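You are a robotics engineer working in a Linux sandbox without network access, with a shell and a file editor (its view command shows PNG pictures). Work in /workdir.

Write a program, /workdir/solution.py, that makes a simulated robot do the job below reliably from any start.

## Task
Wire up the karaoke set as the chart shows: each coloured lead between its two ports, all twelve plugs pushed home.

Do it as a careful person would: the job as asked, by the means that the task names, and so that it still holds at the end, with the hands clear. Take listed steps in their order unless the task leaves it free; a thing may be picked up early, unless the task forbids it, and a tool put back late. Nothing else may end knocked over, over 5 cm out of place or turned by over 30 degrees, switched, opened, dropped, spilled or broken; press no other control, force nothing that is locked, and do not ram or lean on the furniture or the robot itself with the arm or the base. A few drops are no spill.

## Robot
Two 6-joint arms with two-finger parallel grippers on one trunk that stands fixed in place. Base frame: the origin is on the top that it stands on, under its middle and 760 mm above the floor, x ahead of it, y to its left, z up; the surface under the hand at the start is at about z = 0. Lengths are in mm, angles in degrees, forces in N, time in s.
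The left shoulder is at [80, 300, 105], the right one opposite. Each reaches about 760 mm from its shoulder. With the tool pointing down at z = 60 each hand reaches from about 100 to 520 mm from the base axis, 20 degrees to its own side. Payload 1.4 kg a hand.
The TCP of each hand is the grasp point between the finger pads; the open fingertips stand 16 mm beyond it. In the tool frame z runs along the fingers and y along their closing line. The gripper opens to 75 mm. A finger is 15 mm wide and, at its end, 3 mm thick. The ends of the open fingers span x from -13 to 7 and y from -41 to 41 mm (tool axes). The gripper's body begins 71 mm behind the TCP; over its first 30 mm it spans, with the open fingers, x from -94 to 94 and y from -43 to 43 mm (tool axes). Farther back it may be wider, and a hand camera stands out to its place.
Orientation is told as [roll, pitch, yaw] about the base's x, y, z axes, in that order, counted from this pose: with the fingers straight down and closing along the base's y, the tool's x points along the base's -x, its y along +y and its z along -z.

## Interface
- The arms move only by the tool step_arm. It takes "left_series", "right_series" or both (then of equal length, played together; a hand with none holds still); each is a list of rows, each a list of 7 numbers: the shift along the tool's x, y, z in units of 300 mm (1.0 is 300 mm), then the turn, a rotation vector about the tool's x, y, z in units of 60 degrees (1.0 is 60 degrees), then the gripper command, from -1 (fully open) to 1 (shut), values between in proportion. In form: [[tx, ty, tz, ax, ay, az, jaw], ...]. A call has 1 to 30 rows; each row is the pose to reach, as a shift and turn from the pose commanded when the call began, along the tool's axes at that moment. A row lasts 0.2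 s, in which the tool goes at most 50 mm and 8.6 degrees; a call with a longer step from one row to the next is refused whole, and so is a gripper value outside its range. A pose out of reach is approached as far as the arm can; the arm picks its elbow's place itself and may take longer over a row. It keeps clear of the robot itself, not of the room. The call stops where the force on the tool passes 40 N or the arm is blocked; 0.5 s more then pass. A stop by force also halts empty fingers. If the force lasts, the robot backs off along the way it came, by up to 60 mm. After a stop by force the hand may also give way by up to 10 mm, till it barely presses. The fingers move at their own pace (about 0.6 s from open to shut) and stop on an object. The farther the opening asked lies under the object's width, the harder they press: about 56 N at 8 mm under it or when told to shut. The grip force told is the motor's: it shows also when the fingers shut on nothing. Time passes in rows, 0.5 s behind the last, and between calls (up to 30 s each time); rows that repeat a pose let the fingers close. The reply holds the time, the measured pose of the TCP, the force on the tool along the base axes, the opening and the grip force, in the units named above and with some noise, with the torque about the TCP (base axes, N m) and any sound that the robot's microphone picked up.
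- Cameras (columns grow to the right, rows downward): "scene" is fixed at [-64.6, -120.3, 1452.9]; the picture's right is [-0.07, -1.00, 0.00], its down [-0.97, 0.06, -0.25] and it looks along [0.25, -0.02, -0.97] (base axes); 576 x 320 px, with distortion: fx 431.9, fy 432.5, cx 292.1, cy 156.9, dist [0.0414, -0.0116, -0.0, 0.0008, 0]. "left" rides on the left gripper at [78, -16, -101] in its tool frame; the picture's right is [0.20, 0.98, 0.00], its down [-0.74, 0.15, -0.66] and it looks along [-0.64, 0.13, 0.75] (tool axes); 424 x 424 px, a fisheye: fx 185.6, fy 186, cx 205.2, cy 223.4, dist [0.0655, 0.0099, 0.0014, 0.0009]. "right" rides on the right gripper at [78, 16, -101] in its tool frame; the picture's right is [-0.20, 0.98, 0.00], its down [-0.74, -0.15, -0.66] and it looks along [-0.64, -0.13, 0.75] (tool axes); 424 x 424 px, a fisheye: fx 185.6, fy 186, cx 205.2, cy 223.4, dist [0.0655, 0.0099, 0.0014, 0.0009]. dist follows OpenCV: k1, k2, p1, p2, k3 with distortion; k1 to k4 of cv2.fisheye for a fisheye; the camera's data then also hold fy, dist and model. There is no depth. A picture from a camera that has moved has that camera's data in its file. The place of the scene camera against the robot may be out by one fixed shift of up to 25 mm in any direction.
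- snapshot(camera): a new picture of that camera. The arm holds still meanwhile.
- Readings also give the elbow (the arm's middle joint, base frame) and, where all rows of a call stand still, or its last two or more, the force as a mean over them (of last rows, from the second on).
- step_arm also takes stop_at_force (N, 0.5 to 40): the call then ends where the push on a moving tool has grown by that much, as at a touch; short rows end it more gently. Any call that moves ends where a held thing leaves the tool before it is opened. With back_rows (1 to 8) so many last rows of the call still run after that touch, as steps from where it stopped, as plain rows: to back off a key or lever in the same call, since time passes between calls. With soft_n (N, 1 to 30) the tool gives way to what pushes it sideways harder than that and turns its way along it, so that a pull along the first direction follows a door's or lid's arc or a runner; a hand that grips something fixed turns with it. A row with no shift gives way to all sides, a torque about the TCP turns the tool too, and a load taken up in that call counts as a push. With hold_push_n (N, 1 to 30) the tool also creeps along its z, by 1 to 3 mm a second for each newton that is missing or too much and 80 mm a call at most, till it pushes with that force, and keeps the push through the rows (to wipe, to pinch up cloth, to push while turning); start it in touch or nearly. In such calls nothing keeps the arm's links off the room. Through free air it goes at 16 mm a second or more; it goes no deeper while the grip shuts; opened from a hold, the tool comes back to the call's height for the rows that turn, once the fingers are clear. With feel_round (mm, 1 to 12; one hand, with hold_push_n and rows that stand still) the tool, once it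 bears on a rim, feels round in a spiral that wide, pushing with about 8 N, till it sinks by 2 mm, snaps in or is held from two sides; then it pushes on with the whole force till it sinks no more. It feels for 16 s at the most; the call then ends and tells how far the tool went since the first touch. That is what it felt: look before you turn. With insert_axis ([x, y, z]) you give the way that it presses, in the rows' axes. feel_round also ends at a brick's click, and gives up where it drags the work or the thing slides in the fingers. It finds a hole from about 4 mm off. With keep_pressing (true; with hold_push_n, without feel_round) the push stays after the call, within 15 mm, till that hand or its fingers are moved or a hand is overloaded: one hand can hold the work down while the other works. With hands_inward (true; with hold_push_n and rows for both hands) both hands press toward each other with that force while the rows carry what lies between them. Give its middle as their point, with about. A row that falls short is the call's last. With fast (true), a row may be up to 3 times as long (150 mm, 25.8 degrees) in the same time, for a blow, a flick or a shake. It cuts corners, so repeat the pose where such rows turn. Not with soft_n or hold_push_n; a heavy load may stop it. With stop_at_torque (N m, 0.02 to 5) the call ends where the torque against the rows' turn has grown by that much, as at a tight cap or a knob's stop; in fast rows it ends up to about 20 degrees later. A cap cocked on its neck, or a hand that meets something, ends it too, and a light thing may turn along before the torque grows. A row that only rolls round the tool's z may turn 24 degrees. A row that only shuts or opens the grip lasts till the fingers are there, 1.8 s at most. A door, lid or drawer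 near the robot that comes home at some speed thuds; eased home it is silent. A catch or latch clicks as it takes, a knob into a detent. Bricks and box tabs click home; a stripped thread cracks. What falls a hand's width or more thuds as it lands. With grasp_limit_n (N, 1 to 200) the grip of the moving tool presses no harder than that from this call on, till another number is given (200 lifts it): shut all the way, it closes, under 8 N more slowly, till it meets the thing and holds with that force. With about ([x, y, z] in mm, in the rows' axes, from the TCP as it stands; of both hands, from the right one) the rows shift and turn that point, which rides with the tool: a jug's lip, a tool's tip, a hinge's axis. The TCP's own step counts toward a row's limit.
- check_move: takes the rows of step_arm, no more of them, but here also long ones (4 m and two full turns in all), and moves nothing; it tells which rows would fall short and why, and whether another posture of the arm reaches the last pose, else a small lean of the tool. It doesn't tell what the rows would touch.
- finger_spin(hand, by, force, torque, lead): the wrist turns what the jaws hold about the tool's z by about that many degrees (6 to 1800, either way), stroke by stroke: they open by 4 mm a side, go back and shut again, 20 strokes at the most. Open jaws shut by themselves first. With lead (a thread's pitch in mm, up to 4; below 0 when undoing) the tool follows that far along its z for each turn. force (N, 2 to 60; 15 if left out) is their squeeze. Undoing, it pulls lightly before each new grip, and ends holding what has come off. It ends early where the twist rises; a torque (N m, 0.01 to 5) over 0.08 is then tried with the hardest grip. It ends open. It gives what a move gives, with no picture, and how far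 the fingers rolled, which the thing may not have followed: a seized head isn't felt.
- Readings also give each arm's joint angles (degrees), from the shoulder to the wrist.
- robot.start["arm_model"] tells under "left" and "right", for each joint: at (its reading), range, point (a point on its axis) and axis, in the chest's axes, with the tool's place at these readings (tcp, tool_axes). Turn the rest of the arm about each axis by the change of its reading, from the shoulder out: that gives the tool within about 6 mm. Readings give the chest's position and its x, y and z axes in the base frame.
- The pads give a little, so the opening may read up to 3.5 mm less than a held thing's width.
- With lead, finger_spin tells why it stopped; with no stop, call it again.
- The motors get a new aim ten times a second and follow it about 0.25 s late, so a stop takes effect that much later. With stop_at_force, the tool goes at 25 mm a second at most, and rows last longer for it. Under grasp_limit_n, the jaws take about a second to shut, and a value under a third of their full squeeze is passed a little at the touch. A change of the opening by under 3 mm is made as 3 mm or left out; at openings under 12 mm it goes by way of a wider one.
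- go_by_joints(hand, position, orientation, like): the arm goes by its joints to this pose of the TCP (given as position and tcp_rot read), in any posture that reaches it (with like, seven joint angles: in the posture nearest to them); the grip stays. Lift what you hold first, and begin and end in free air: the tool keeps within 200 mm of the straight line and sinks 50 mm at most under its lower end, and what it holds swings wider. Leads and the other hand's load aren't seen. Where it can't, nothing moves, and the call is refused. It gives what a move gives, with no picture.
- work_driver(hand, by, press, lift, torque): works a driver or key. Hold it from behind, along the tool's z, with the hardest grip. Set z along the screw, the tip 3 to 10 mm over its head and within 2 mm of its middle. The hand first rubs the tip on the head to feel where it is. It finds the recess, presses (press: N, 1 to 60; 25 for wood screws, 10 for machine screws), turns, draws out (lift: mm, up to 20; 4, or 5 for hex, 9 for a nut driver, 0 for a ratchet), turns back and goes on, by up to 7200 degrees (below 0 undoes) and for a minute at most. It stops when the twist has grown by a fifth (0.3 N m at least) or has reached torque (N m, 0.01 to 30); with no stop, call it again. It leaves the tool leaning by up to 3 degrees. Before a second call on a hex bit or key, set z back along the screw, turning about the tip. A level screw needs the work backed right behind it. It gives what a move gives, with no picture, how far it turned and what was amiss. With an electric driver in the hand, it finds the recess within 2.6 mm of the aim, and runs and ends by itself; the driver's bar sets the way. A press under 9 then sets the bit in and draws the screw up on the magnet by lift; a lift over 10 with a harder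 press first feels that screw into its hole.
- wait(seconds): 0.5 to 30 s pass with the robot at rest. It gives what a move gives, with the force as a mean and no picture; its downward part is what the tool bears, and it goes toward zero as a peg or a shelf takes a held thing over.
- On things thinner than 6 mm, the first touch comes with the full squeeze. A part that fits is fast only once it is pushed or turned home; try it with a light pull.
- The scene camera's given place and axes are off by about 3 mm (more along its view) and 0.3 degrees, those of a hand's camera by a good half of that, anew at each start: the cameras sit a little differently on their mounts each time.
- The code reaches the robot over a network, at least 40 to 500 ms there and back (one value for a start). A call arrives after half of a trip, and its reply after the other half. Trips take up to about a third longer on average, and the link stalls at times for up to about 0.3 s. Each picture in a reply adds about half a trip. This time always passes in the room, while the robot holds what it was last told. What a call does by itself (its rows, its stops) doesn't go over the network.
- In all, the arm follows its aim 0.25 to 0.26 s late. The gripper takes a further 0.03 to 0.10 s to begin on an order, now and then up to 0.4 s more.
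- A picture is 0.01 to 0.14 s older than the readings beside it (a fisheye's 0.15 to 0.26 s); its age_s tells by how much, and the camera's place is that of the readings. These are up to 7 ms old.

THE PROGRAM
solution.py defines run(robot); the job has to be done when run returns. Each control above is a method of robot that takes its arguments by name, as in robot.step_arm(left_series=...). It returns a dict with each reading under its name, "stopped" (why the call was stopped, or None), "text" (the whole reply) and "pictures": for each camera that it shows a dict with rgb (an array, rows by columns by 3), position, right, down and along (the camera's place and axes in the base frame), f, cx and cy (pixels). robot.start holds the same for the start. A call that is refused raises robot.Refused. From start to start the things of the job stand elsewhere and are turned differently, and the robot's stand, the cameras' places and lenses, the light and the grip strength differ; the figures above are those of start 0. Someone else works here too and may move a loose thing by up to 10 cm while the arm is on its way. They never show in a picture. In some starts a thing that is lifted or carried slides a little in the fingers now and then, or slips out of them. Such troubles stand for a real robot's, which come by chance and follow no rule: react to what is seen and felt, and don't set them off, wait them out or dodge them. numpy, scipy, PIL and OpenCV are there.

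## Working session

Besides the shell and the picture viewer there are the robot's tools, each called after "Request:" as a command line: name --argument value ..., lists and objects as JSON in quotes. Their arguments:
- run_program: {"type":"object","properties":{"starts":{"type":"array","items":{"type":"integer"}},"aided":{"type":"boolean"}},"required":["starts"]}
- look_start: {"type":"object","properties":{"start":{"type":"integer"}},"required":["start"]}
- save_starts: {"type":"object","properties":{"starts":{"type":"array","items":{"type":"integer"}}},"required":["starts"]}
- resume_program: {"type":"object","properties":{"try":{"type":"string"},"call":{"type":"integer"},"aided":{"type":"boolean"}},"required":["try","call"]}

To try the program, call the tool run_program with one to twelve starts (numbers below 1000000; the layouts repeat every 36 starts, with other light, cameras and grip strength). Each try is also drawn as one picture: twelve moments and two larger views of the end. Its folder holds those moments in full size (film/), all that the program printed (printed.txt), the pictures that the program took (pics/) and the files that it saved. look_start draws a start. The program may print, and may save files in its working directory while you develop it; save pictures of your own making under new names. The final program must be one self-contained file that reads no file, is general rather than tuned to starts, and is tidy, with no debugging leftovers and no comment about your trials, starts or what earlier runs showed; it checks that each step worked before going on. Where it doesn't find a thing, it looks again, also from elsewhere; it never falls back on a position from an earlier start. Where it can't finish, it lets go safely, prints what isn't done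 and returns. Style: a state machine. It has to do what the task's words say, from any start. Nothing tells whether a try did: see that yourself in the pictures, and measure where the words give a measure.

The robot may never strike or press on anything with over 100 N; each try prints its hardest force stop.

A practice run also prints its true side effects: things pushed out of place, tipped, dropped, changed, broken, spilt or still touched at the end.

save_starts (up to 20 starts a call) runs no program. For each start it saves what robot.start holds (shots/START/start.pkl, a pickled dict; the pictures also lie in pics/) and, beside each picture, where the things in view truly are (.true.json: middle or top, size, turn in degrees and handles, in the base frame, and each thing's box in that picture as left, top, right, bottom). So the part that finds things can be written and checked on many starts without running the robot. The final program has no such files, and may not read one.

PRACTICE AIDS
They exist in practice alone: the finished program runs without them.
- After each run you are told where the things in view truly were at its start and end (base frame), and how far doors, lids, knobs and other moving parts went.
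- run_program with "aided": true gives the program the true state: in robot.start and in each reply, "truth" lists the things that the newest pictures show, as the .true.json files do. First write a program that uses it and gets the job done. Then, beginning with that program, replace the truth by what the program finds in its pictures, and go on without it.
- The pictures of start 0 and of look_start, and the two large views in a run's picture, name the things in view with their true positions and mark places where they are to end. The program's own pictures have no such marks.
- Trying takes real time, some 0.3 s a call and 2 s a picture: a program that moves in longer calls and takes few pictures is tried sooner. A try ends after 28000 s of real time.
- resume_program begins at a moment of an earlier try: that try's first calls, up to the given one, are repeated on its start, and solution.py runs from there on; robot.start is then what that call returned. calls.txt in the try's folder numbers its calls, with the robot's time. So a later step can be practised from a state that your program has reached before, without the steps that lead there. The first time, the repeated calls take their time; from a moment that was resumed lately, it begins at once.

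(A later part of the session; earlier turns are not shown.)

```bash
cd /workdir && cat src/30_faces.py
```

```text
# ---------------------------------------------------------------- the boxes

# Capitals as pen strokes, 69 high: the width of each and its lines as x, y, x, y, ...
GLYPHS = {
    " ": (28, []),
    "1": (56, [[11, 52, 30, 65, 30, 5], [12, 5, 47, 5]]),
    "2": (56, [[10, 54, 18, 64, 37, 64, 44, 55, 42, 43, 10, 12, 10, 5, 46, 5]]),
    "A": (72, [[9, 0, 33, 69, 39, 69, 63, 0], [20, 23, 52, 23]]),
    "B": (72, [[46, 36, 61, 28, 61, 13, 48, 6, 14, 6, 14, 63, 46, 63, 57, 57, 57, 44, 46, 36, 14, 36]]),
    "C": (72, [[60, 52, 51, 62, 30, 64, 15, 54, 11, 35, 15, 15, 30, 5, 51, 6, 62, 18]]),
    "E": (67, [[58, 6, 14, 6, 14, 63, 56, 63], [14, 35, 53, 35]]),
    "F": (61, [[14, 0, 14, 63, 52, 63], [14, 32, 51, 32]]),
    "G": (78, [[62, 53, 53, 63, 30, 64, 15, 54, 11, 35, 15, 15, 30, 5, 52, 5, 66, 13, 66, 31, 45, 31]]),
    "H": (72, [[14, 0, 14, 69], [58, 0, 58, 69], [14, 35, 58, 35]]),
    "I": (28, [[14, 0, 14, 69]]),
    "L": (61, [[14, 69, 14, 6, 53, 6]]),
    "M": (83, [[13, 0, 13, 69, 19, 69, 42, 2, 64, 69, 70, 69, 70, 0]]),
    "N": (72, [[13, 0, 13, 69, 17, 69, 55, 0, 59, 0, 59, 69]]),
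    "O": (78, [[48, 64, 30, 64, 15, 54, 11, 35, 15, 15, 30, 5, 48, 5, 63, 15, 67, 35, 63, 54, 48, 64]]),
    "R": (72, [[14, 0, 14, 63, 48, 63, 60, 56, 60, 40, 48, 32, 14, 32], [42, 32, 62, 0]]),
    "S": (67, [[54, 54, 46, 64, 22, 64, 13, 55, 15, 43, 52, 28, 56, 16, 46, 5, 20, 5, 10, 16]]),
    "T": (61, [[7, 63, 54, 63], [30, 63, 30, 0]]),
    "U": (72, [[13, 69, 13, 20, 22, 6, 48, 6, 58, 20, 58, 69]]),
    "X": (67, [[9, 0, 57, 69], [58, 0, 10, 69]]),
}
PORT_HEIGHT = 30.0
ART_SCALE = 2
ART_MARGIN = 20


def lettering(text):
    """The text in white on black, capitals 69 pixels high, the first row at the foot."""
    image = np.zeros((70, sum(GLYPHS[letter][0] for letter in text)), np.uint8)
    left = 0
    for letter in text:
        width, strokes = GLYPHS[letter]
        cv2.polylines(image, [np.int32(stroke).reshape(-1, 2) + [left, 0] for stroke in strokes], False, 255, 13)
        left += width
    return np.float32(image) / 255


class Panel:
    """What the front of a box looks like, in mm: a to the right and b up from the middle of its row of ports."""

    def __init__(self, half_width, foot, top, depth, ports, words, tones, cone=None):
        self.half_width, self.foot, self.top, self.depth = half_width, foot, top, depth
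        self.ports, self.tones = {label: a for label, (a, _) in ports.items()}, tones
        self.corner = np.array([-round(half_width), round(foot)]) - ART_MARGIN
        size = (np.array([round(half_width), round(top)]) + ART_MARGIN - self.corner) * ART_SCALE + 1
        self.grid = np.dstack(np.meshgrid(*map(np.arange, size))) / ART_SCALE + self.corner
        self.art = np.ones(size[::-1], np.float32)
        self.patches, self.edges = [], []
        for a, bore in ports.values():
            self._paint_disc((a, 0), 9, tones["socket"])
            self._paint_disc((a, 0), bore + 1.4, tones["ring"])
            self._paint_disc((a, 0), bore, tones["socket"] * 0.7)
            self.patches.append(((a, 0), (11, 11)))
        self.title = [self._paint_word(*word) for word in words][0]
        for a in np.linspace(12 - half_width, half_width - 12, round(half_width / 10)):
            self.edges += [((a, foot), (0, -1)), ((a, top), (0, 1))]
        for b in np.linspace(foot + 12, top - 12, round((top - foot) / 20)):
            self.edges += [((-half_width, b), (-1, 0)), ((half_width, b), (1, 0))]
        if cone:
            b, radius = cone
            self._paint_disc((0, b), radius, tones["cone"])
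            for angle in np.radians(np.arange(0, 360, 30)):
                self.patches.append(((radius * math.cos(angle), b + radius * math.sin(angle)), (7, 7)))

    def _paint_disc(self, centre, radius, tone):
        inside = (radius - np.linalg.norm(self.grid - centre, axis=2)) * ART_SCALE + 0.5
        self.art += np.float32(np.clip(inside, 0, 1) * (tone - self.art))

    def _paint_word(self, text, a, b, height):
        image, scale = np.pad(lettering(text), 20), 69 / height
        place = (self.grid - (a, b)) * scale + (np.array(image.shape[::-1]) - 1) / 2
        ink = cv2.remap(cv2.GaussianBlur(image, (0, 0), 0.2 * scale), np.float32(place), None, cv2.INTER_LINEAR)
        self.art += ink * (self.tones["ink"] - self.art)
        width = (image.shape[1] - 40) / scale
        count = math.ceil(width / 24)
        for piece in range(count):
            self.patches.append(((a + width * ((piece + 0.5) / count - 0.5), b), (width / count / 2 + 2, height / 2 + 2)))
        return self.window((a, b), (max(width / 2 + 3, 24), height / 2 + 2))

    def window(self, centre, half):
        """The slice of the art round a place."""
        low, high = (np.round((np.array(centre) + side * np.array(half) - self.corner) * ART_SCALE).astype(int)
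                     for side in (-1, 1))
        return np.s_[low[1]:high[1] + 1, low[0]:high[0] + 1]


LARGE_BORE, SMALL_BORE = 3.3, 1.8
LIGHT_PANEL = {"ink": 0.2, "socket": 0.15, "ring": 0.55}
GREY_PANEL = {"ink": 2.7, "socket": 0.45, "ring": 1.15}
DARK_PANEL = {"ink": 3.5, "socket": 0.7, "ring": 1.6, "cone": 0.6}


def source_panel(title, labels, bore):
    words = [(title, -0.25, 32.2, 10.55), (labels[0], -30.25, 17, 9), (labels[1], 29.75, 17, 9)]
    return Panel(74.3, -24.5, 44.4, 130, {labels[0]: (-30, bore), labels[1]: (30, bore)}, words, GREY_PANEL)


def speaker_panel(title):
    words = [(title, -0.25, 131.7, 10.6), ("IN", -0.25, 17, 8.8)]
    return Panel(54.2, -24.6, 144.6, 120, {"IN": (0, LARGE_BORE)}, words, DARK_PANEL, cone=(75, 44.5))


def mixer_panel():
    ports = {"OUT L": (-100, LARGE_BORE), "MIC 1": (-60, LARGE_BORE), "MIC 2": (-20, LARGE_BORE),
             "MUSIC L": (20, SMALL_BORE), "MUSIC R": (60, SMALL_BORE), "OUT R": (100, LARGE_BORE)}
    heights = {"OUT": 8.0, "MIC": 8.55, "MUSIC": 5.8}
    words = [(label, a - 0.25, 16.8, heights[label.split()[0]]) for label, (a, _) in ports.items()]
    return Panel(123.5, -23.5, 63.5, 110, ports, [("ECHO MIXER", -0.25, 51.7, 10.5)] + words, LIGHT_PANEL)


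PANELS = {"MIXER": mixer_panel(), "LEFT": speaker_panel("LEFT"), "RIGHT": speaker_panel("RIGHT"),
          "MICS": source_panel("MICS", "AB", LARGE_BORE), "MUSIC": source_panel("MUSIC", "LR", SMALL_BORE)}


class Box:
    """A box. The pose is the middle of its row of ports and three angles: roll, pitch and the yaw of the way in."""

    def __init__(self, name, place, yaw, spread=(15, 15, 2, 1.5, 1.5, 5)):
        self.name, self.panel = name, PANELS[name]
        self.pose = np.array([*place[:2], PORT_HEIGHT, 0, 0, yaw], float)
        self.covariance = np.diag(spread) ** 2.0
        self.seen_from = None
        self.score = 0.0

    @staticmethod
    def frame(pose):
        """The front's origin and its axes to the right, up and inward."""
        inward, left, up = Rotation.from_euler("xyz", pose[3:], degrees=True).as_matrix().T
        return pose[:3], -left, up, inward

    @property
    def yaw(self):
        return self.pose[5]

    @property
    def inward(self):
        return self.frame(self.pose)[3]

    def place(self, ab):
        origin, right, up, _ = self.frame(self.pose)
        ab = np.asarray(ab, float)
        return origin + ab[..., :1] * right + ab[..., 1:] * up

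    def port(self, label):
        return self.place([self.panel.ports[label], 0])

    def corners(self):
        panel = self.panel
        front = self.place(list(product((-panel.half_width, panel.half_width), (panel.foot, panel.top))))
        return np.vstack([front, front + panel.depth * self.inward])

    def track(self, view, reach, others=()):
        """Corrects the pose by a new picture, looking up to reach mm off. Tells whether the front was seen."""
        trial = copy.copy(self)
        moved = 0 if self.seen_from is None else np.linalg.norm(view.eye - self.seen_from)
        covariance = self.covariance + np.diag([0.7 + 0.04 * moved] * 3 + [0.3 + 0.012 * moved] * 3) ** 2
        stiffness = np.linalg.cholesky(np.linalg.inv(covariance)).T
        blind = view.hidden | cv2.dilate(np.uint8(view.colour > 0), disc(2))
        for other in others:
            corners = other.corners()
            depth = (corners - self.pose[:3]) @ self.inward
            if depth.min() < -5:
                view.cover(blind, corners - np.maximum(depth, 0)[:, None] * self.inward)
        for radius in [r for r in (16, 8) if r < 2 * reach] + [4, 2.5]:
            marks, score = trial._marks(view, blind, radius)
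            if len(marks) < 4 or (score < 0.6 and (radius > 4 or self.seen_from is None)):
                return False
            places, rays, weights = map(np.array, zip(*marks))

            def misfit(pose):
                origin, right, up, inward = self.frame(pose)
                hits = view.eye - origin + rays * ((origin - view.eye) @ inward / (rays @ inward))[:, None]
                return np.sum((hits @ np.array([right, up]).T - places) * weights, axis=1)

            trial.pose, trial.covariance, rest = robust_fit(misfit, lambda pose: stiffness @ (pose - self.pose), trial.pose)
        if np.mean(np.abs(rest) < 3) < 0.6:
            return False
        self.pose, self.covariance, self.seen_from, self.score = trial.pose, trial.covariance, view.eye, score
        return True

    def is_in_plain_view(self, view):
        sight = self.pose[:3] - view.eye
        hidden = view.sample(view.hidden, view.project(self.place(self.panel.grid[::20, ::20])))
        return np.linalg.norm(sight) < 330 and unit(sight) @ self.inward > 0.6 and hidden.mean() < 0.3

    def title_likeness(self, view):
        """How well the title reads as this box's, from -1 to 1."""
        panel = self.panel
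        places = panel.grid[panel.title]
        pixels = view.project(self.place(places))
        clear = view.sample(view.hidden, pixels) == 0
        if clear.mean() < 0.7:
            return 0.0
        art = cv2.GaussianBlur(panel.art, (0, 0), 0.7 * self._grain(view, places.mean(axis=(0, 1))) * ART_SCALE)[panel.title]
        image = view.sample(view.grey, pixels)
        parts = [part / (cv2.blur(part, (41, 81)) + 1e-3) for part in (art, image)]
        return np.corrcoef(*[(part - part.mean(axis=1, keepdims=True))[clear] for part in parts])[0, 1]

    def _marks(self, view, blind, radius):
        """Finds print and edges near where they are expected.

        Each mark is a place on the panel, the ray that shows it and the direction and weight in which it counts."""
        panel = self.panel
        pixels = view.project(self.place(panel.grid))
        image, clear = view.sample(view.grey, pixels), view.sample(blind, pixels) == 0
        found, score = [], 0.0
        for centre, half in panel.patches:
            match = self._match_patch(image, clear, centre, half, radius, self._grain(view, centre))
            if match:
                likeness, shift, directions = match
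                found += [(centre, shift, direction) for direction in directions]
                score += likeness ** 2 * len(directions) / 2
        for centre, outward in panel.edges:
            if radius <= (4 if outward == (0, -1) else 8):
                shift = self._match_edge(view, image, clear, centre, np.array(outward), radius)
                if shift is not None:
                    found.append((centre, shift, 0.6 * np.array(outward)))
        return [(centre, unit(self.place(centre + shift) - view.eye),
                 direction / math.hypot(0.12, 0.15 * self._grain(view, centre)))
                for centre, shift, direction in found], score

    def _grain(self, view, place):
        """How many mm of the panel one pixel covers."""
        sight = self.place(place) - view.eye
        return np.linalg.norm(sight) / view.focal[0] / math.sqrt(max(unit(sight) @ self.inward, 0.01))

    def _match_patch(self, image, clear, centre, half, radius, grain):
        panel = self.panel
        window, margin = panel.window(centre, half), round(radius * ART_SCALE)
        around = tuple(slice(part.start - margin, part.stop + margin) for part in window)
        if grain > 3.2 or clear[window].mean() < 0.25:
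            return None
        art = cv2.GaussianBlur(panel.art[around], (0, 0), 0.7 * grain * ART_SCALE)
        middle = np.s_[margin:-margin, margin:-margin]
        if radius > 4:
            scores = cv2.matchTemplate(image[around], art[middle], cv2.TM_CCOEFF_NORMED)
        else:
            scores = cv2.matchTemplate(art, image[window], cv2.TM_CCOEFF_NORMED, mask=np.uint8(clear[window]))[::-1, ::-1]
        scores = np.where(np.abs(scores) <= 1, scores, 0)
        steps = np.arange(-margin, margin + 1) / margin
        row, column = np.unravel_index(np.argmax(scores - 0.05 * np.add.outer(steps ** 2, steps ** 2)), scores.shape)
        if not (0 < row < 2 * margin and 0 < column < 2 * margin) or scores[row, column] < 0.7:
            return None
        near = scores[row - 1:row + 2, column - 1:column + 2]
        slope = np.array([near[1, 2] - near[1, 0], near[2, 1] - near[0, 1]]) / 2
        twist = (near[0, 0] + near[2, 2] - near[0, 2] - near[2, 0]) / 4
        bend = -np.array([[near[1, 0] + near[1, 2] - 2 * near[1, 1], twist], [twist, near[0, 1] + near[2, 1] - 2 * near[1, 1]]])
        sharpness, axes = np.linalg.eigh(bend)
        firm = [(value, axis) for value, axis in zip(sharpness, axes.T) if value > max(0.15 * sharpness[1], 1e-4)]
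        fine = sum(axis * np.clip(slope @ axis / value, -1, 1) for value, axis in firm)
        trust = math.sqrt(clear[window].mean()) * min(1.0, 0.35 / math.sqrt(1.001 - near[1, 1] ** 2))
        return near[1, 1], (np.array([column, row]) - margin + fine) / ART_SCALE, [trust * axis for _, axis in firm]

    def _match_edge(self, view, image, clear, centre, outward, radius):
        _, right, up, inward = self.frame(self.pose)
        sight, grain = view.eye - self.place(centre), self._grain(view, centre)
        wall = self.panel.depth * (sight @ (outward[0] * right + outward[1] * up)) / (self.panel.depth - sight @ inward)
        window = self.panel.window(centre, np.where(outward == 0, 7, radius + 1.5))
        if grain > 3.2 or not clear[window].all() or 0 < wall < radius + 3:
            return None
        profile = image[window].mean(axis=abs(outward[1]))[::outward.sum()]
        step = np.gradient(cv2.GaussianBlur(profile[None], (0, 0), 1.0)[0]) * ART_SCALE * grain
        step = -step if self.panel.tones["ink"] < 1 else np.abs(step)
        best = 2 + int(np.argmax(step[2:-2]))
        rivals = step[np.abs(np.arange(len(step)) - best) > 2.5 * grain * ART_SCALE]
        if best in (2, len(step) - 3) or step[best] < 5 or rivals.max(initial=0) > 0.6 * step[best]:
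            return None
        return self.panel.grid[window].mean(axis=(0, 1)) - centre + outward * (
            best + peak_offset(*step[best - 1:best + 2]) - (len(step) - 1) / 2) / ART_SCALE


def fine_detail(image):
    """What is left of a picture of 2 mm a pixel without its grain and its shading."""
    return cv2.GaussianBlur(image, (0, 0), 1.3) - cv2.GaussianBlur(image, (0, 0), 4)


def find_boxes(view, names):
    """Searches a picture for the fronts of boxes that stand on the table and face the robot."""
    patterns, hits = {}, {name: [] for name in names}
    for name in names:
        panel = PANELS[name]
        half = np.array([panel.half_width, (panel.top - panel.foot) / 2]) - 5
        window = panel.window((0, (panel.top + panel.foot) / 2), half)
        thinned = np.s_[::2 * ART_SCALE, ::2 * ART_SCALE]
        patterns[name] = (fine_detail(cv2.blur(panel.art, (3, 3))[window][thinned]), panel.grid[window][0, 0])
    a, b = np.meshgrid(np.arange(-320, 321, 2.0), np.arange(-42, 165, 2.0))
    shade = np.log(view.grey.clip(0) + 25)
    blind = view.hidden | cv2.dilate(np.uint8(view.colour > 0), disc(1))
    for yaw, distance in product(range(-24, 25, 8), np.geomspace(150, 400, 26)):
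        plane = Box(names[0], view.eye + distance * heading(yaw), yaw)
        coarse = view.project(plane.place(np.dstack([a, b])[::4, ::4]))
        pixels = view.sample(np.float32(coarse), np.dstack([a - a[0, 0], b - b[0, 0]]) / 8)
        detail = fine_detail(view.sample(shade, pixels)) * (cv2.dilate(view.sample(blind, pixels), disc(4)) == 0)
        for name, (pattern, corner) in patterns.items():
            strip = detail[:len(pattern) + 22]
            power = cv2.matchTemplate(strip ** 2, np.ones_like(pattern), cv2.TM_CCORR) + 2e-4 * pattern.size
            scores = cv2.matchTemplate(strip, pattern, cv2.TM_CCORR) / np.sqrt(power * np.sum(pattern ** 2))
            row, column = np.unravel_index(scores.argmax(), scores.shape)
            hits[name].append((scores.max(), yaw, list(plane.place([a[row, column], b[row, column]] - corner)[:2])))
    found = []
    for name in names:
        tried = []
        for score, yaw, place in sorted(hits[name], reverse=True):
            if score < 0.3 or len(tried) == 3:
                break
            if all(math.dist(place, other) > 30 for other in tried):
                tried.append(place)
                box = Box(name, place, yaw, spread=(30, 30, 10, 3, 3, 10))
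                if box.track(view, 8) and (box.score > 10.5 or box.title_likeness(view) > 0.75):
                    found.append(box)
                    break
    return [box for box in found if not any(
        np.linalg.norm(other.pose[:3] - box.pose[:3]) < 60 and other.title_likeness(view) > box.title_likeness(view)
        for other in found)]
```

```bash
cd /workdir && cat src/40_plugs.py
```

```text
# ---------------------------------------------------------------- the plugs

BODY_LENGTH, BOOT_LENGTH = 32.0, 10.0
SMALL_PLUGS = ("purple", "red")
EDGE_BIAS = -0.3  # pixels by which a plug's outline shows beyond its true one
HAND_FRAME = tool_axes(45, 0)


class Plug:
    """A plug. The pose is the middle of its coloured body, then its pitch and yaw."""

    LEAST_FIT = 0.68  # the share of the outline that has to show in a picture

    def __init__(self, colour, pose):
        self.colour, self.label = colour, COLOURS.index(colour) + 1
        self.radius, self.pin = (6.0, 14.0) if colour in SMALL_PLUGS else (7.5, 30.0)
        self.pose = np.array(pose, float)
        self.covariance = np.diag([20.0, 20, 1.5, 1.5, 10]) ** 2
        self.seen_from = None

    @staticmethod
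    def direction(pose):
        return heading(pose[4]) * math.cos(math.radians(pose[3])) + UP * math.sin(math.radians(pose[3]))

    @property
    def middle(self):
        return self.pose[:3]

    @property
    def yaw(self):
        return self.pose[4]

    @property
    def axis(self):
        return self.direction(self.pose)

    @property
    def tip(self):
        return self.middle + self.axis * (BODY_LENGTH / 2 + self.pin)

    def sample(self, view, image, along, across):
        """What an image holds on a grid that lies through the plug's axis and faces the camera."""
        axis = self.axis
        aside = unit(np.cross(axis, self.middle - view.eye))
        grid = self.middle + np.array(along)[:, None, None] * axis + np.array(across)[:, None] * aside
        return view.sample(image, view.project(grid))

    def likeness(self, view):
        """How well the body matches the picture, from 0 to 1."""
        def share(along, across):
            return np.mean(self.sample(view, view.colour, along, across) == self.label)

        body = share([-13, -6, 0, 6, 13], self.radius * np.array([-0.6, 0, 0.6]))
        beside = share([-10, -3, 3, 10], [-self.radius - 3, self.radius + 3])
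        return body * (1 - 0.7 * beside) * (1 - 0.5 * share([-23, 23], [-3, 3]))

    def forwardness(self, view):
        """Above 0 if the black boot and the coloured cord are at the rear, below 0 if the pin is."""
        tint = self._tint(view)
        vivid = view.rgb @ np.float32(tint / (tint @ tint))

        def rearness(way):
            cord = self.sample(view, vivid, way * np.arange(29, 40, 2), np.arange(-4, 5)).max(axis=1).mean()
            boot = self.sample(view, view.grey, way * np.arange(20, 25), [-1, 0, 1]).mean()
            return cord - boot / TABLE_TONE.mean()

        return rearness(-1) - rearness(1)

    def track(self, view, reach):
        """Corrects the pose by the body's outline, looking up to reach pixels off. Tells whether that was found."""
        stiffness = np.linalg.cholesky(np.linalg.inv(self.covariance + self._drift(view))).T
        pose = self.pose
        for radius in (reach, 3, 2):
            along, offsets, tangents = self._outline(view, pose)
            if len(along) < 10:
                return False

            def outline(at):
                return at[:3] + along[:, None] * self.direction(at) + offsets

            pixels = view.project(outline(pose))
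            normals = unit((view.project(outline(pose) + 0.1 * tangents) - pixels)[:, ::-1] * [1, -1])
            normals *= np.sign(np.sum(normals * (view.project(outline(pose) + 0.1 * offsets) - pixels), axis=1))[:, None]
            shifts = self._edges(view, pixels, normals, radius)
            found = ~np.isnan(shifts)
            if found.sum() < max(8, 0.4 * len(found)):
                return False

            def misfit(at):
                return (np.sum((view.project(outline(at)) - pixels) * normals, axis=1) + at[5] - shifts)[found] / 0.3

            def prior(at):
                return np.append(stiffness @ (at[:5] - self.pose), (at[5] - EDGE_BIAS) / 0.2)

            fit, spread, rest = robust_fit(misfit, prior, np.append(pose, 0))
            pose = fit[:5]
        if np.sum(np.abs(rest) < 2.5) < self.LEAST_FIT * len(found):
            return False
        self.pose, self.covariance, self.seen_from = pose, spread[:5, :5], view.eye
        return True

    def colour_end(self, view, starts, way, steps):
        """How far along a way from some points the plug's colour fades most steeply, and how steeply."""
        tint = self._tint(view)
        pixels = view.project(np.array(starts)[:, None] + steps[:, None] * way)
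        fading = -np.gradient(np.mean(view.sample(view.rgb, pixels) @ tint, axis=0), steps) / (tint @ tint + 1e-9)
        best = 1 + int(np.argmax(fading[1:-1]))
        return steps[best] + (steps[1] - steps[0]) * peak_offset(*fading[best - 1:best + 2]), fading[best]

    def _drift(self, view):
        """How much less certain the pose has become since the last picture."""
        moved = 0 if self.seen_from is None else np.linalg.norm(view.eye - self.seen_from)
        return np.diag([0.3 + 0.015 * moved] * 3 + [0.2 + 0.005 * moved] * 2) ** 2

    def _tint(self, view):
        """The plug's colour in a picture, less its grey."""
        colours = self.sample(view, view.rgb, np.arange(-15, 16, 3), np.arange(-8, 9)).reshape(-1, 3)
        labels = self.sample(view, view.colour, np.arange(-15, 16, 3), np.arange(-8, 9)).ravel()
        colour = np.average(colours, axis=0, weights=(labels == self.label) + 1e-6)
        return colour - colour.mean()

    def _rim(self, view, pose, points):
        """Takes points as (along the axis, angle from the camera's side, whether on a straight edge).

        Gives how far along the axis they lie, how far off it, and which way the outline runs there."""
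        axis = self.direction(pose)
        aside = unit(np.cross(axis, view.eye - pose[:3]))
        along, angle, straight = (np.array(column)[:, None] for column in zip(*points))
        offsets = self.radius * (np.cos(angle) * np.cross(aside, axis) + np.sin(angle) * aside)
        return along[:, 0], offsets, np.where(straight, axis, np.cross(axis, unit(offsets)))

    def _outline(self, view, pose):
        """The part of the body's silhouette that is in sight, as _rim gives it."""
        axis, sight = self.direction(pose), view.eye - pose[:3]
        height = np.linalg.norm(np.cross(axis, sight))
        limb = math.acos(min(1.0, self.radius / height))
        points = []
        for end in (-BODY_LENGTH / 2, BODY_LENGTH / 2):
            faces_eye = (sight @ axis - end) * end > 0
            points += [(end, angle, False) for angle in np.radians(np.arange(-172.5, 180, 15))
                       if (abs(angle) > limb) == faces_eye]
        count = int(10 * height / np.linalg.norm(sight))
        points += [(at, angle, True) for at in np.linspace(-16, 16, count + 2)[1:-1] for angle in (-limb, limb)]
        along, offsets, tangents = self._rim(view, pose, points)
        places = pose[:3] + along[:, None] * axis + offsets
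        boot = pose[:3] - (BODY_LENGTH / 2 + np.linspace(0, BOOT_LENGTH, 6))[:, None] * axis - view.eye
        keep = (view.sample(view.hidden, view.project(places)[None])[0] == 0) & (
            np.linalg.norm(np.cross(unit(places - view.eye)[:, None], boot), axis=2).min(axis=1) > 4.5)
        return along[keep], offsets[keep], tangents[keep]

    def _edges(self, view, pixels, normals, radius):
        """How far along each normal the plug's colour ends, or nan."""
        shifts = np.full(len(pixels), np.nan)
        steps = np.arange(-radius - 2, radius + 2.1, 0.25)
        places = pixels[:, None] + steps[:, None] * normals[:, None]
        inside = view.sample(view.colour, places) == self.label
        change = np.gradient(view.sample(view.rgb, places), axis=1)
        sharpness = np.linalg.norm(change - 0.7 * change.mean(axis=2, keepdims=True), axis=2)
        for index, (flags, profile) in enumerate(zip(inside, sharpness)):
            ends = [at for at in range(7, len(steps) - 8) if flags[at - 5:at + 1].all() and not flags[at + 1:at + 6].any()]
            if ends:
                end = min(ends, key=lambda at: abs(steps[at]))
                best = end - 6 + int(np.argmax(profile[end - 6:end + 7]))
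                if abs(best - end) < 6:
                    shifts[index] = steps[best] + 0.25 * peak_offset(*profile[best - 1:best + 2])
        return shifts


class HeldPlug(Plug):
    """A plug between the fingers, posed as if the tool stood at the origin with the axes HAND_FRAME.

    The camera sees its rear face and, just above that, the top of its front end."""

    LEAST_FIT = 0.45

    def __init__(self, plug, position, axes):
        swing = HAND_FRAME @ axes.T
        x, _, z = swing @ (plug.middle - position)
        super().__init__(plug.colour, [x, 0, z, math.degrees(math.asin((swing @ heading(plug.yaw))[2])), 0])
        self.guided = False

    @property
    def rear(self):
        return self.middle - self.axis * BODY_LENGTH / 2

    def in_room(self, point, position, axes):
        return position + axes @ HAND_FRAME.T @ point

    def tool_pose(self, tip, way, roll):
        """The tool's pose that puts the plug's tip at a place and its axis along a level way, rolled about that."""
        axes = turn(roll * way) @ turn([0, 0, yaw_of(way)]) @ turn([0, self.pose[3], 0]) @ turn([0, 0, -self.yaw]) @ HAND_FRAME
        return tip - self.in_room(self.tip, 0, axes), axes

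    def point_at(self, place, position, axes):
        """Notes that the pin runs through a hole at a place in the room."""
        way = unit(HAND_FRAME @ axes.T @ (place - position) - self.rear)
        self._swing(math.degrees(math.asin(way[2])), yaw_of(way))
        self.guided = True

    def track(self, view, reach):
        view = copy.copy(view)
        view.shift(np.zeros(3), HAND_FRAME)
        self.covariance, self.seen_from = np.diag([0.0, 3, 3, 0, 0]) ** 2, None
        if not super().track(view, reach):
            return False
        starts = [self.rear + [BODY_LENGTH, aside, self.radius] for aside in (-1.5, 0, 1.5)]
        rise, sharpness = self.colour_end(view, starts, UP, np.arange(-9, 5, 0.25))
        if sharpness > 0.2 and not self.guided:
            self._swing((self.pose[3] + math.degrees((rise + EDGE_BIAS) / BODY_LENGTH)) / 2, self.yaw)
        return True

    def _swing(self, pitch, yaw):
        rear = self.rear
        self.pose[3:] = pitch, yaw
        self.pose[:3] = rear + self.axis * BODY_LENGTH / 2

    def _drift(self, view):
        return 1e-4 * np.eye(5)

    def _outline(self, view, pose):
        return self._rim(view, pose, [(-BODY_LENGTH / 2, angle, False) for angle in np.radians(np.arange(-142.5, 150, 15))])

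    def _edges(self, view, pixels, normals, radius):
        """Where along each normal the tint fades most steeply, or nan."""
        steps = np.arange(-radius - 0.5, radius + 0.6, 0.25)
        tint = self._tint(view)
        vivid = view.sample(view.rgb, pixels[:, None] + steps[:, None] * normals[:, None]) @ tint / (tint @ tint)
        shifts = np.full(len(pixels), np.nan)
        for index, fading in enumerate(-4 * np.gradient(vivid, axis=1)):
            best = int(np.argmax(fading))
            if 0 < best < len(steps) - 1 and fading[best] > 0.12:
                shifts[index] = steps[best] + 0.25 * peak_offset(*fading[best - 1:best + 2])
        return shifts


def find_plugs(view, colours=COLOURS):
    """The plugs that lie on the table in a picture."""
    plugs = []
    for colour in colours:
        model = Plug(colour, np.zeros(5))
        mask = np.uint8((view.colour == model.label) & (view.hidden == 0))
        inset = cv2.distanceTransform(cv2.morphologyEx(mask, cv2.MORPH_CLOSE, disc(1)), cv2.DIST_L2, 5)
        rows, columns = np.nonzero(inset > 1.5)
        rays = view.ray(np.column_stack([columns, rows]))
        ranges = (model.radius - view.eye[2]) / np.minimum(rays[:, 2], -1e-3)
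        thick = (ranges < 400) & ((inset[rows, columns] - 0.3) * ranges / view.focal[0] > 0.6 * model.radius)
        cores = np.zeros_like(mask)
        cores[rows[thick], columns[thick]] = 1
        count, pieces = cv2.connectedComponents(cv2.dilate(cores, disc(1)))
        for piece in range(1, count):
            chosen = thick & (pieces[rows, columns] == piece)
            middle = view.eye + np.mean(rays[chosen] * ranges[chosen, None], axis=0)
            trials = [Plug(colour, [*(middle + shift * heading(yaw)), 0, yaw])
                      for yaw in range(-80, 91, 10) for shift in (0, -4, 4, -8, 8)]
            plug = max(trials, key=lambda trial: trial.likeness(view))
            if plug.likeness(view) < 0.5 or not plug.track(view, 4) or plug.likeness(view) < 0.65:
                continue
            if plug.sample(view, view.hidden, [-30, 0, 30], [0]).any():
                continue
            if plug.forwardness(view) < 0:
                plug.pose[3:] = -plug.pose[3], plug.yaw - math.copysign(180, plug.yaw)
            if all(np.linalg.norm(plug.middle - other.middle) > 12 for other in plugs):
                plugs.append(plug)
    return plugs
```

```bash
cd /workdir && cat src/50_arm.py src/60_room.py
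```

```text
# ---------------------------------------------------------------- the arms

DRIVEN_JOINTS = [0, 1, 3, 4, 5, 6]
JOINT_STIFFNESS = np.array([80.0, 80, 80, 10, 10, 10])  # N m per radian
DEAD_BAND = np.array([0.15, 0.33, -0.32, 0.55, 0.27, 0.2])  # degrees that friction lets each joint trail
WIGGLE = [4 * DEAD_BAND * (-1) ** row * (1 - row / 12) for row in range(12)] + [0 * DEAD_BAND] * 3
USUAL_ERRORS = np.array([0, 0.5, -1.1, 1.6, 0, 0, -1, 0, 0, 0])  # see Chain.corrected
ERROR_SPREAD = np.array([0.3, 0.4, 0.6, 3, 2, 3, 0.3, 2, 2, 2])
FULL_OPENING = 75.0
MOST_ROWS = 30


class Trouble(Exception):
    """A step did not work out."""


class Chain:
    """An arm's kinematics in the base frame."""

    def __init__(self, model, chest_position, chest_axes):
        def pick(name):
            return np.array(model[name], float)[DRIVEN_JOINTS]

        chest_axes = np.array(chest_axes, float)
        self.rest, self.limits = pick("at"), pick("range")
        self.pivots, self.hinges = pick("point") @ chest_axes + chest_position, unit(pick("axis") @ chest_axes)
        self.position = np.array(model["tcp"]) @ chest_axes + chest_position
        self.axes = Rotation.from_matrix((np.array(model["tool_axes"]) @ chest_axes).T).as_matrix()

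    def corrected(self, errors):
        """The chain as it truly is, given how far each joint, the hand's pitch and its place at rest are off."""
        chain = copy.copy(self)
        chain.rest, chain.axes = self.rest - errors[:6], self.axes @ turn([0, errors[6], 0])
        shift = self.position + errors[7:] - chain.forward(self.rest)[0]
        chain.pivots, chain.position = self.pivots + shift, self.position + shift
        return chain

    def forward(self, joints):
        """The tool's position and axes, and the Jacobian in metres and radians."""
        rotation, shift, hinges, pivots = np.eye(3), np.zeros(3), [], []
        for hinge, pivot, angle in zip(self.hinges, self.pivots, np.radians(joints - self.rest)):
            hinges.append(rotation @ hinge)
            pivots.append(rotation @ pivot + shift)
            rotation = rotation @ cv2.Rodrigues(hinge * angle)[0]
            shift = pivots[-1] - rotation @ pivot
        position = rotation @ self.position + shift
        return position, rotation @ self.axes, np.hstack([np.cross(hinges, position - pivots) / 1000, hinges]).T

    def solve(self, position, axes, joints):
        """The joint angles for a pose that lie nearest to the given ones, or None."""
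        for _ in range(30):
            reached, turned, jacobian = self.forward(joints)
            miss = np.concatenate([(position - reached) / 1000, np.radians(turn_of(axes @ turned.T))])
            if np.linalg.norm(miss) < 1e-5:
                return joints
            step = np.degrees(np.linalg.lstsq(jacobian, miss, rcond=1e-4)[0])
            joints = joints + step * min(1.0, 25 / np.abs(step).max())
        return None

    def give(self, joints, force, point):
        """How far the aim has to lie beyond the joints for the tool to exert a force at a point."""
        position, _, jacobian = self.forward(joints)
        return np.degrees(jacobian.T @ np.concatenate([force, np.cross(point - position, force) / 1000]) / JOINT_STIFFNESS)


class Arm:
    """One arm. Its joints are soft, so it keeps apart where it is and where it has been told to be (its aim)."""

    def __init__(self, robot, side):
        self.robot, self.side, self.jaw, self.snaps = robot, side, -1.0, 0
        self.outward = 1 if side == "left" else -1
        self.as_read = Chain(robot.start["arm_model"][side], robot.start["chest position"], robot.start["chest axes"])
        self.chain = self.as_read.corrected(USUAL_ERRORS)
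        self._read(robot.start)
        self._start_afresh()

    @property
    def position(self):
        return self.chain.forward(self.joints)[0]

    @property
    def axes(self):
        return self.chain.forward(self.joints)[1]

    def _start_afresh(self):
        """Notes that the aim is where the arm is, and that the sag under the aim is yet to be measured."""
        self.aim, self.sag, self.sag_aim = self.joints, np.zeros(6), np.zeros(6)

    def _read(self, reply):
        side = self.side
        position = np.array(reply[side + "_position"], float)
        axes = Rotation.from_euler("xyz", reply[side + "_tcp_rot"], degrees=True).as_matrix() @ TOOL_DOWN
        self.joints = self.as_read.solve(position, axes, np.array(reply[side + "_joint angles"])[DRIVEN_JOINTS])
        self.opening = reply[side + "_width"]
        self.snaps += "snap" in str(reply.get("heard"))

    def _series(self, aims):
        position, axes, _ = self.as_read.forward(self.aim)
        return {self.side + "_series": [
            [*map(float, (there - position) @ axes / 300), *map(float, turn_of(axes.T @ turned) / 60), self.jaw]
            for there, turned, _ in map(self.as_read.forward, aims)]}

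    def follow(self, aims):
        """Plays joint aims, one a row."""
        for first in range(0, len(aims), MOST_ROWS):
            part = aims[first:first + MOST_ROWS]
            reply = self.robot.step_arm(**self._series(part))
            self._read(reply)
            self.aim = part[-1]
            if reply["stopped"] or "out of reach" in reply["text"]:
                self._start_afresh()
                raise Trouble(f"the {self.side} arm was stopped: {reply['stopped'] or 'out of reach'}")

    def _line(self, start, end, pace):
        """Joint aims along a straight line of the tool, pace mm apart."""
        (here, axes, _), (there, turned, _) = self.chain.forward(start), self.chain.forward(end)
        swing = turn_of(turned @ axes.T)
        count = max(1, math.ceil(np.linalg.norm(there - here) / pace), math.ceil(np.linalg.norm(swing) / 7.8))
        aims = [start]
        for share in np.arange(1, count + 1) / count:
            aims.append(self._solve(here + share * (there - here), turn(share * swing) @ axes, aims[-1]))
        return aims[1:]

    def _solve(self, position, axes, near):
        joints = self.chain.solve(position, axes, near)
        if joints is None or np.any(joints < self.chain.limits[:, 0] + 1) or np.any(joints > self.chain.limits[:, 1] - 1):
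            raise Trouble(f"the {self.side} arm cannot reach {np.round(position)}")
        return joints

    def _aims(self, poses):
        joints, aims = self.joints, []
        for position, axes in poses:
            joints = self._solve(position, axes, joints)
            aims.append(joints + self.sag)
        return aims

    def can_follow(self, *poses):
        try:
            return "fall short" not in self.robot.check_move(**self._series(self._aims(poses)))["text"]
        except (Trouble, self.robot.Refused):
            return False

    def can_take(self, *poses):
        """Tells whether poses are in reach with some room to spare, coming from the free space ahead of the trunk."""
        ends = [(self.position, self.axes), poses[0]]
        lead_in = [(np.array([max(x, 340), y, max(z, 100)]), axes) for (x, y, z), axes in ends]
        return self.can_follow(*lead_in, *[(position - [10, 0, 0], axes) for position, axes in poses])

    def move(self, *poses, pace=30, exact=False):
        """Goes through poses in free air. To end exactly, a dying wiggle frees the joints from their friction."""
        aims = [self.aim]
        for aim in self._aims(poses):
            if np.abs(aim - aims[-1]).max() > 1e-3:
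                aims += self._line(aims[-1], aim, pace) + [aim]
        self.follow(aims[1:] + [aims[-1] + wiggle for wiggle in (WIGGLE if exact else WIGGLE[-1:])])
        if exact:
            news = min(1.0, 0.5 + np.linalg.norm(self.aim - self.sag_aim) / 20)
            self.sag, self.sag_aim = self.sag + news * (self.aim - self.joints - self.sag), self.aim

    def press(self, poses, force=(0, 0, 0), point=(0, 0, 0), wiggle=0.0):
        """Makes for nearby poses, one after the other, and exerts a force at a point once it is there."""
        aims = [self.aim]
        for aim in self._aims(poses):
            aims += self._line(aims[-1], aim + self.chain.give(aim - self.sag, force, point), 30)
        self.follow(aims[1:] + [aims[-1] + wiggle * offset for offset in (WIGGLE if wiggle else WIGGLE[-2:])])

    def grip(self, opening):
        self.jaw = float(np.clip(1 - 2 * opening / FULL_OPENING, -1, 1))
        self.follow([self.aim])

    def look(self):
        picture = self.robot.snapshot(camera=self.side)["pictures"][self.side]
        view = View(picture, *self.as_read.forward(self.joints)[:2], self.opening)
        view.shift(self.position, self.axes)
        view.arm, view.joints = self, self.joints
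        return view


def calibrate(arms, sightings):
    """Corrects the arms' chains from (view, box) pairs: a box stands level and in one place, however it is seen.

    Returns the boxes by name."""
    firsts = {box.name: box.pose[[0, 1, 5]] for _, box in sightings}
    weights = [np.linalg.inv(np.linalg.cholesky(2 * box.covariance + np.diag([0.8] * 3 + [0.3, 0.5, 0.3]) ** 2))
               for _, box in sightings]
    usual, spread = np.tile(USUAL_ERRORS, len(arms)), np.tile(ERROR_SPREAD, len(arms))

    def places(x):
        return dict(zip(firsts, x[len(usual):].reshape(-1, 3)))

    def misfit(x):
        for arm, errors in zip(arms, np.split(x[:len(usual)], len(arms))):
            arm.chain = arm.as_read.corrected(errors)
        misses = []
        for (view, box), weight in zip(sightings, weights):
            position, axes, _ = view.arm.chain.forward(view.joints)
            back, (*place, yaw) = view.tool_axes @ axes.T, places(x)[box.name]
            origin = view.tool_position + back @ ([*place, PORT_HEIGHT] - position)
            angles = Rotation.from_matrix(back @ turn([0, 0, yaw])).as_euler("xyz", degrees=True)
            misses.append(weight @ (box.pose - [*origin, *angles]))
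        return np.concatenate(misses)

    fit, _, _ = robust_fit(misfit, lambda x: (x[:len(usual)] - usual) / spread, np.concatenate([usual, *firsts.values()]))
    return {name: Box(name, place, place[2]) for name, place in places(fit).items()}


# ---------------------------------------------------------------- keeping clear

TRAVEL_HEIGHTS = (65, 100, 135, 175, 215)
TRAVEL_MARGIN = 12.0
LANE = 300.0  # an x at which a hand can pass between the robot's trunk and the boxes


def cuboid(low, high):
    """Points on the faces of a cuboid."""
    grid = np.array(list(product(*[np.linspace(a, b, math.ceil((b - a) / 14) + 1) for a, b in zip(low, high)])))
    return grid[np.any((grid == low) | (grid == high), axis=1)]


FINGER = np.unique(np.vstack([between(part, 3) for part in FINGER_PARTS]), axis=0)
HAND_BODY = np.vstack([cuboid((-94, -43, -100), (2, 43, -56)), cuboid((-74, -35, -135), (-14, 35, -100)),
                       cuboid((-122, -35, -270), (-10, 35, -135))])
CAMERA_BODY = cuboid((-17, -17, -17), (17, 17, 17)) @ turn([0, -40, 0]).T + [78, 0, -101]


def hand_shape(arm, opening, held=None):
    """Points on a hand and on the plug that it holds, in the tool's frame."""
    finger = FINGER + [0, opening / 2, 0]
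    parts = [finger, finger * [1, -1, 1], HAND_BODY, CAMERA_BODY - [0, 16 * arm.outward, 0]]
    if held:
        parts.append(np.linspace(held.middle, held.tip, 6) @ HAND_FRAME)
    return np.vstack(parts)


class Block:
    """An upright cuboid that the hands keep clear of."""

    def __init__(self, middle, yaw, size):
        self.middle, self.axes, self.half = middle, turn([0, 0, yaw]), np.array(size) / 2

    @classmethod
    def of_box(cls, box):
        panel = box.panel
        middle = box.pose[:3] * [1, 1, 0] + heading(box.yaw) * panel.depth / 2
        return cls(middle, box.yaw, [panel.depth, 2 * panel.half_width, 2 * (PORT_HEIGHT + panel.top)])

    @classmethod
    def of_plug(cls, plug):
        middle = plug.middle - plug.axis * BOOT_LENGTH / 2
        return cls(middle, plug.yaw, [BODY_LENGTH + BOOT_LENGTH, 2 * plug.radius, 2 * plug.radius])

    def distance(self, points):
        outside = np.abs((points - self.middle) @ self.axes) - self.half
        return np.min(np.linalg.norm(np.maximum(outside, 0), axis=1) + np.minimum(outside.max(axis=1), 0))


def clearance(shape, poses, blocks):
    """How near a shape comes to any block in any of the poses."""
    return min([block.distance(position + shape @ axes.T) for position, axes in poses for block in blocks
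                if np.linalg.norm(block.middle - position) < np.linalg.norm(block.half) + 200], default=100.0)


def routes(start, goal):
    """Ways between two poses, the shortest first: up, across and down, by way of the lane or not."""
    def turning_point(pose, height, by_lane):
        position, axes = pose
        ahead = unit(np.cross(axes[:, 1], UP))
        back = (position[0] - LANE) * ahead[0] if by_lane else 0
        return position - back * ahead + max(height - position[2], 0) * UP, axes

    def length(route):
        return np.linalg.norm(np.diff([position for position, _ in route], axis=0), axis=1).sum()

    ways = [[start, turning_point(start, height, first), turning_point(goal, height, second), goal]
            for height, first, second in product(TRAVEL_HEIGHTS, (False, True), (False, True))]
    return [way for _, way in sorted({round(length(way), 3): way for way in ways}.items())]


def route_margin(shape, route, blocks):
    """By how much a route keeps clearer of the blocks than it has to. Near its ends it may come as close as they are."""
    ends = [(pose[0], clearance(shape, [pose], blocks)) for pose in (route[0], route[-1])]
    margin = math.inf
    for (here, axes), (there, turned) in zip(route, route[1:]):
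        swing = turn_of(turned @ axes.T)
        for share in np.linspace(0, 1, 2 + int(np.linalg.norm(there - here) / 15 + np.linalg.norm(swing) / 6)):
            position = here + share * (there - here)
            needed = min([TRAVEL_MARGIN] + [room - 2 + 0.03 * np.linalg.norm(position - end) for end, room in ends])
            margin = min(margin, clearance(shape, [(position, turn(share * swing) @ axes)], blocks) - needed)
            if margin < -TRAVEL_MARGIN:
                return margin
    return margin


def grasp_pose(plug, tilt, behind):
    """The tool's pose with the fingertips level with the plug's underside, so far behind the middle of its body."""
    axes = tool_axes(tilt, plug.yaw)
    pad = axes @ [-2, 0, 11] * [1, 1, 0]
    lowest = np.min(FINGER[FINGER[:, 1] == 0] @ axes[2])
    return plug.middle - behind * heading(plug.yaw) - pad - (plug.radius + lowest) * UP, axes


def raised(pose, height):
    """A pose shifted upward, or the way that is upward to the hand if that is rolled."""
    position, axes = pose
    return position + height * unit(UP - axes[2, 1] * axes[:, 1]), axes


def rolled(pose, plug, roll):
    """A pose turned about a plug's axis."""
    swing = turn(roll * plug.axis)
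    return plug.middle + swing @ (pose[0] - plug.middle), swing @ pose[1]


def cord_line(plug, length):
    """Where a plug and the first stretch of its cord lie, seen from above."""
    return [plug.middle[:2], (plug.middle - length * heading(plug.yaw))[:2]]


def is_swept(other, plug, target):
    """Tells whether the cord would be drawn over another plug, or close beside it, if plug were taken to target."""
    def distance(corners):
        hull = cv2.convexHull(np.float32(corners))
        return min(-cv2.pointPolygonTest(hull, tuple(map(float, point)), True) for point in cord_line(other, 25))

    present = cord_line(plug, 120)
    return distance(present + cord_line(target, 90)) < min(24, distance(present) - 4)


def clutter(view, plug, along, across):
    """The share of the table round a plug that other leads cover or that a picture does not show."""
    grid = np.array(list(product(np.arange(*along, 2.0), np.arange(-across, across + 1, 2.0), [2.0])))
    pixels = view.project(plug.middle * [1, 1, 0] + grid @ turn([0, 0, plug.yaw]).T)[None]
    colours = view.sample(view.colour, pixels)
    return np.mean((view.sample(view.hidden, pixels) > 0) + (colours > 0) * np.where(colours == plug.label, 0.3, 1))
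```

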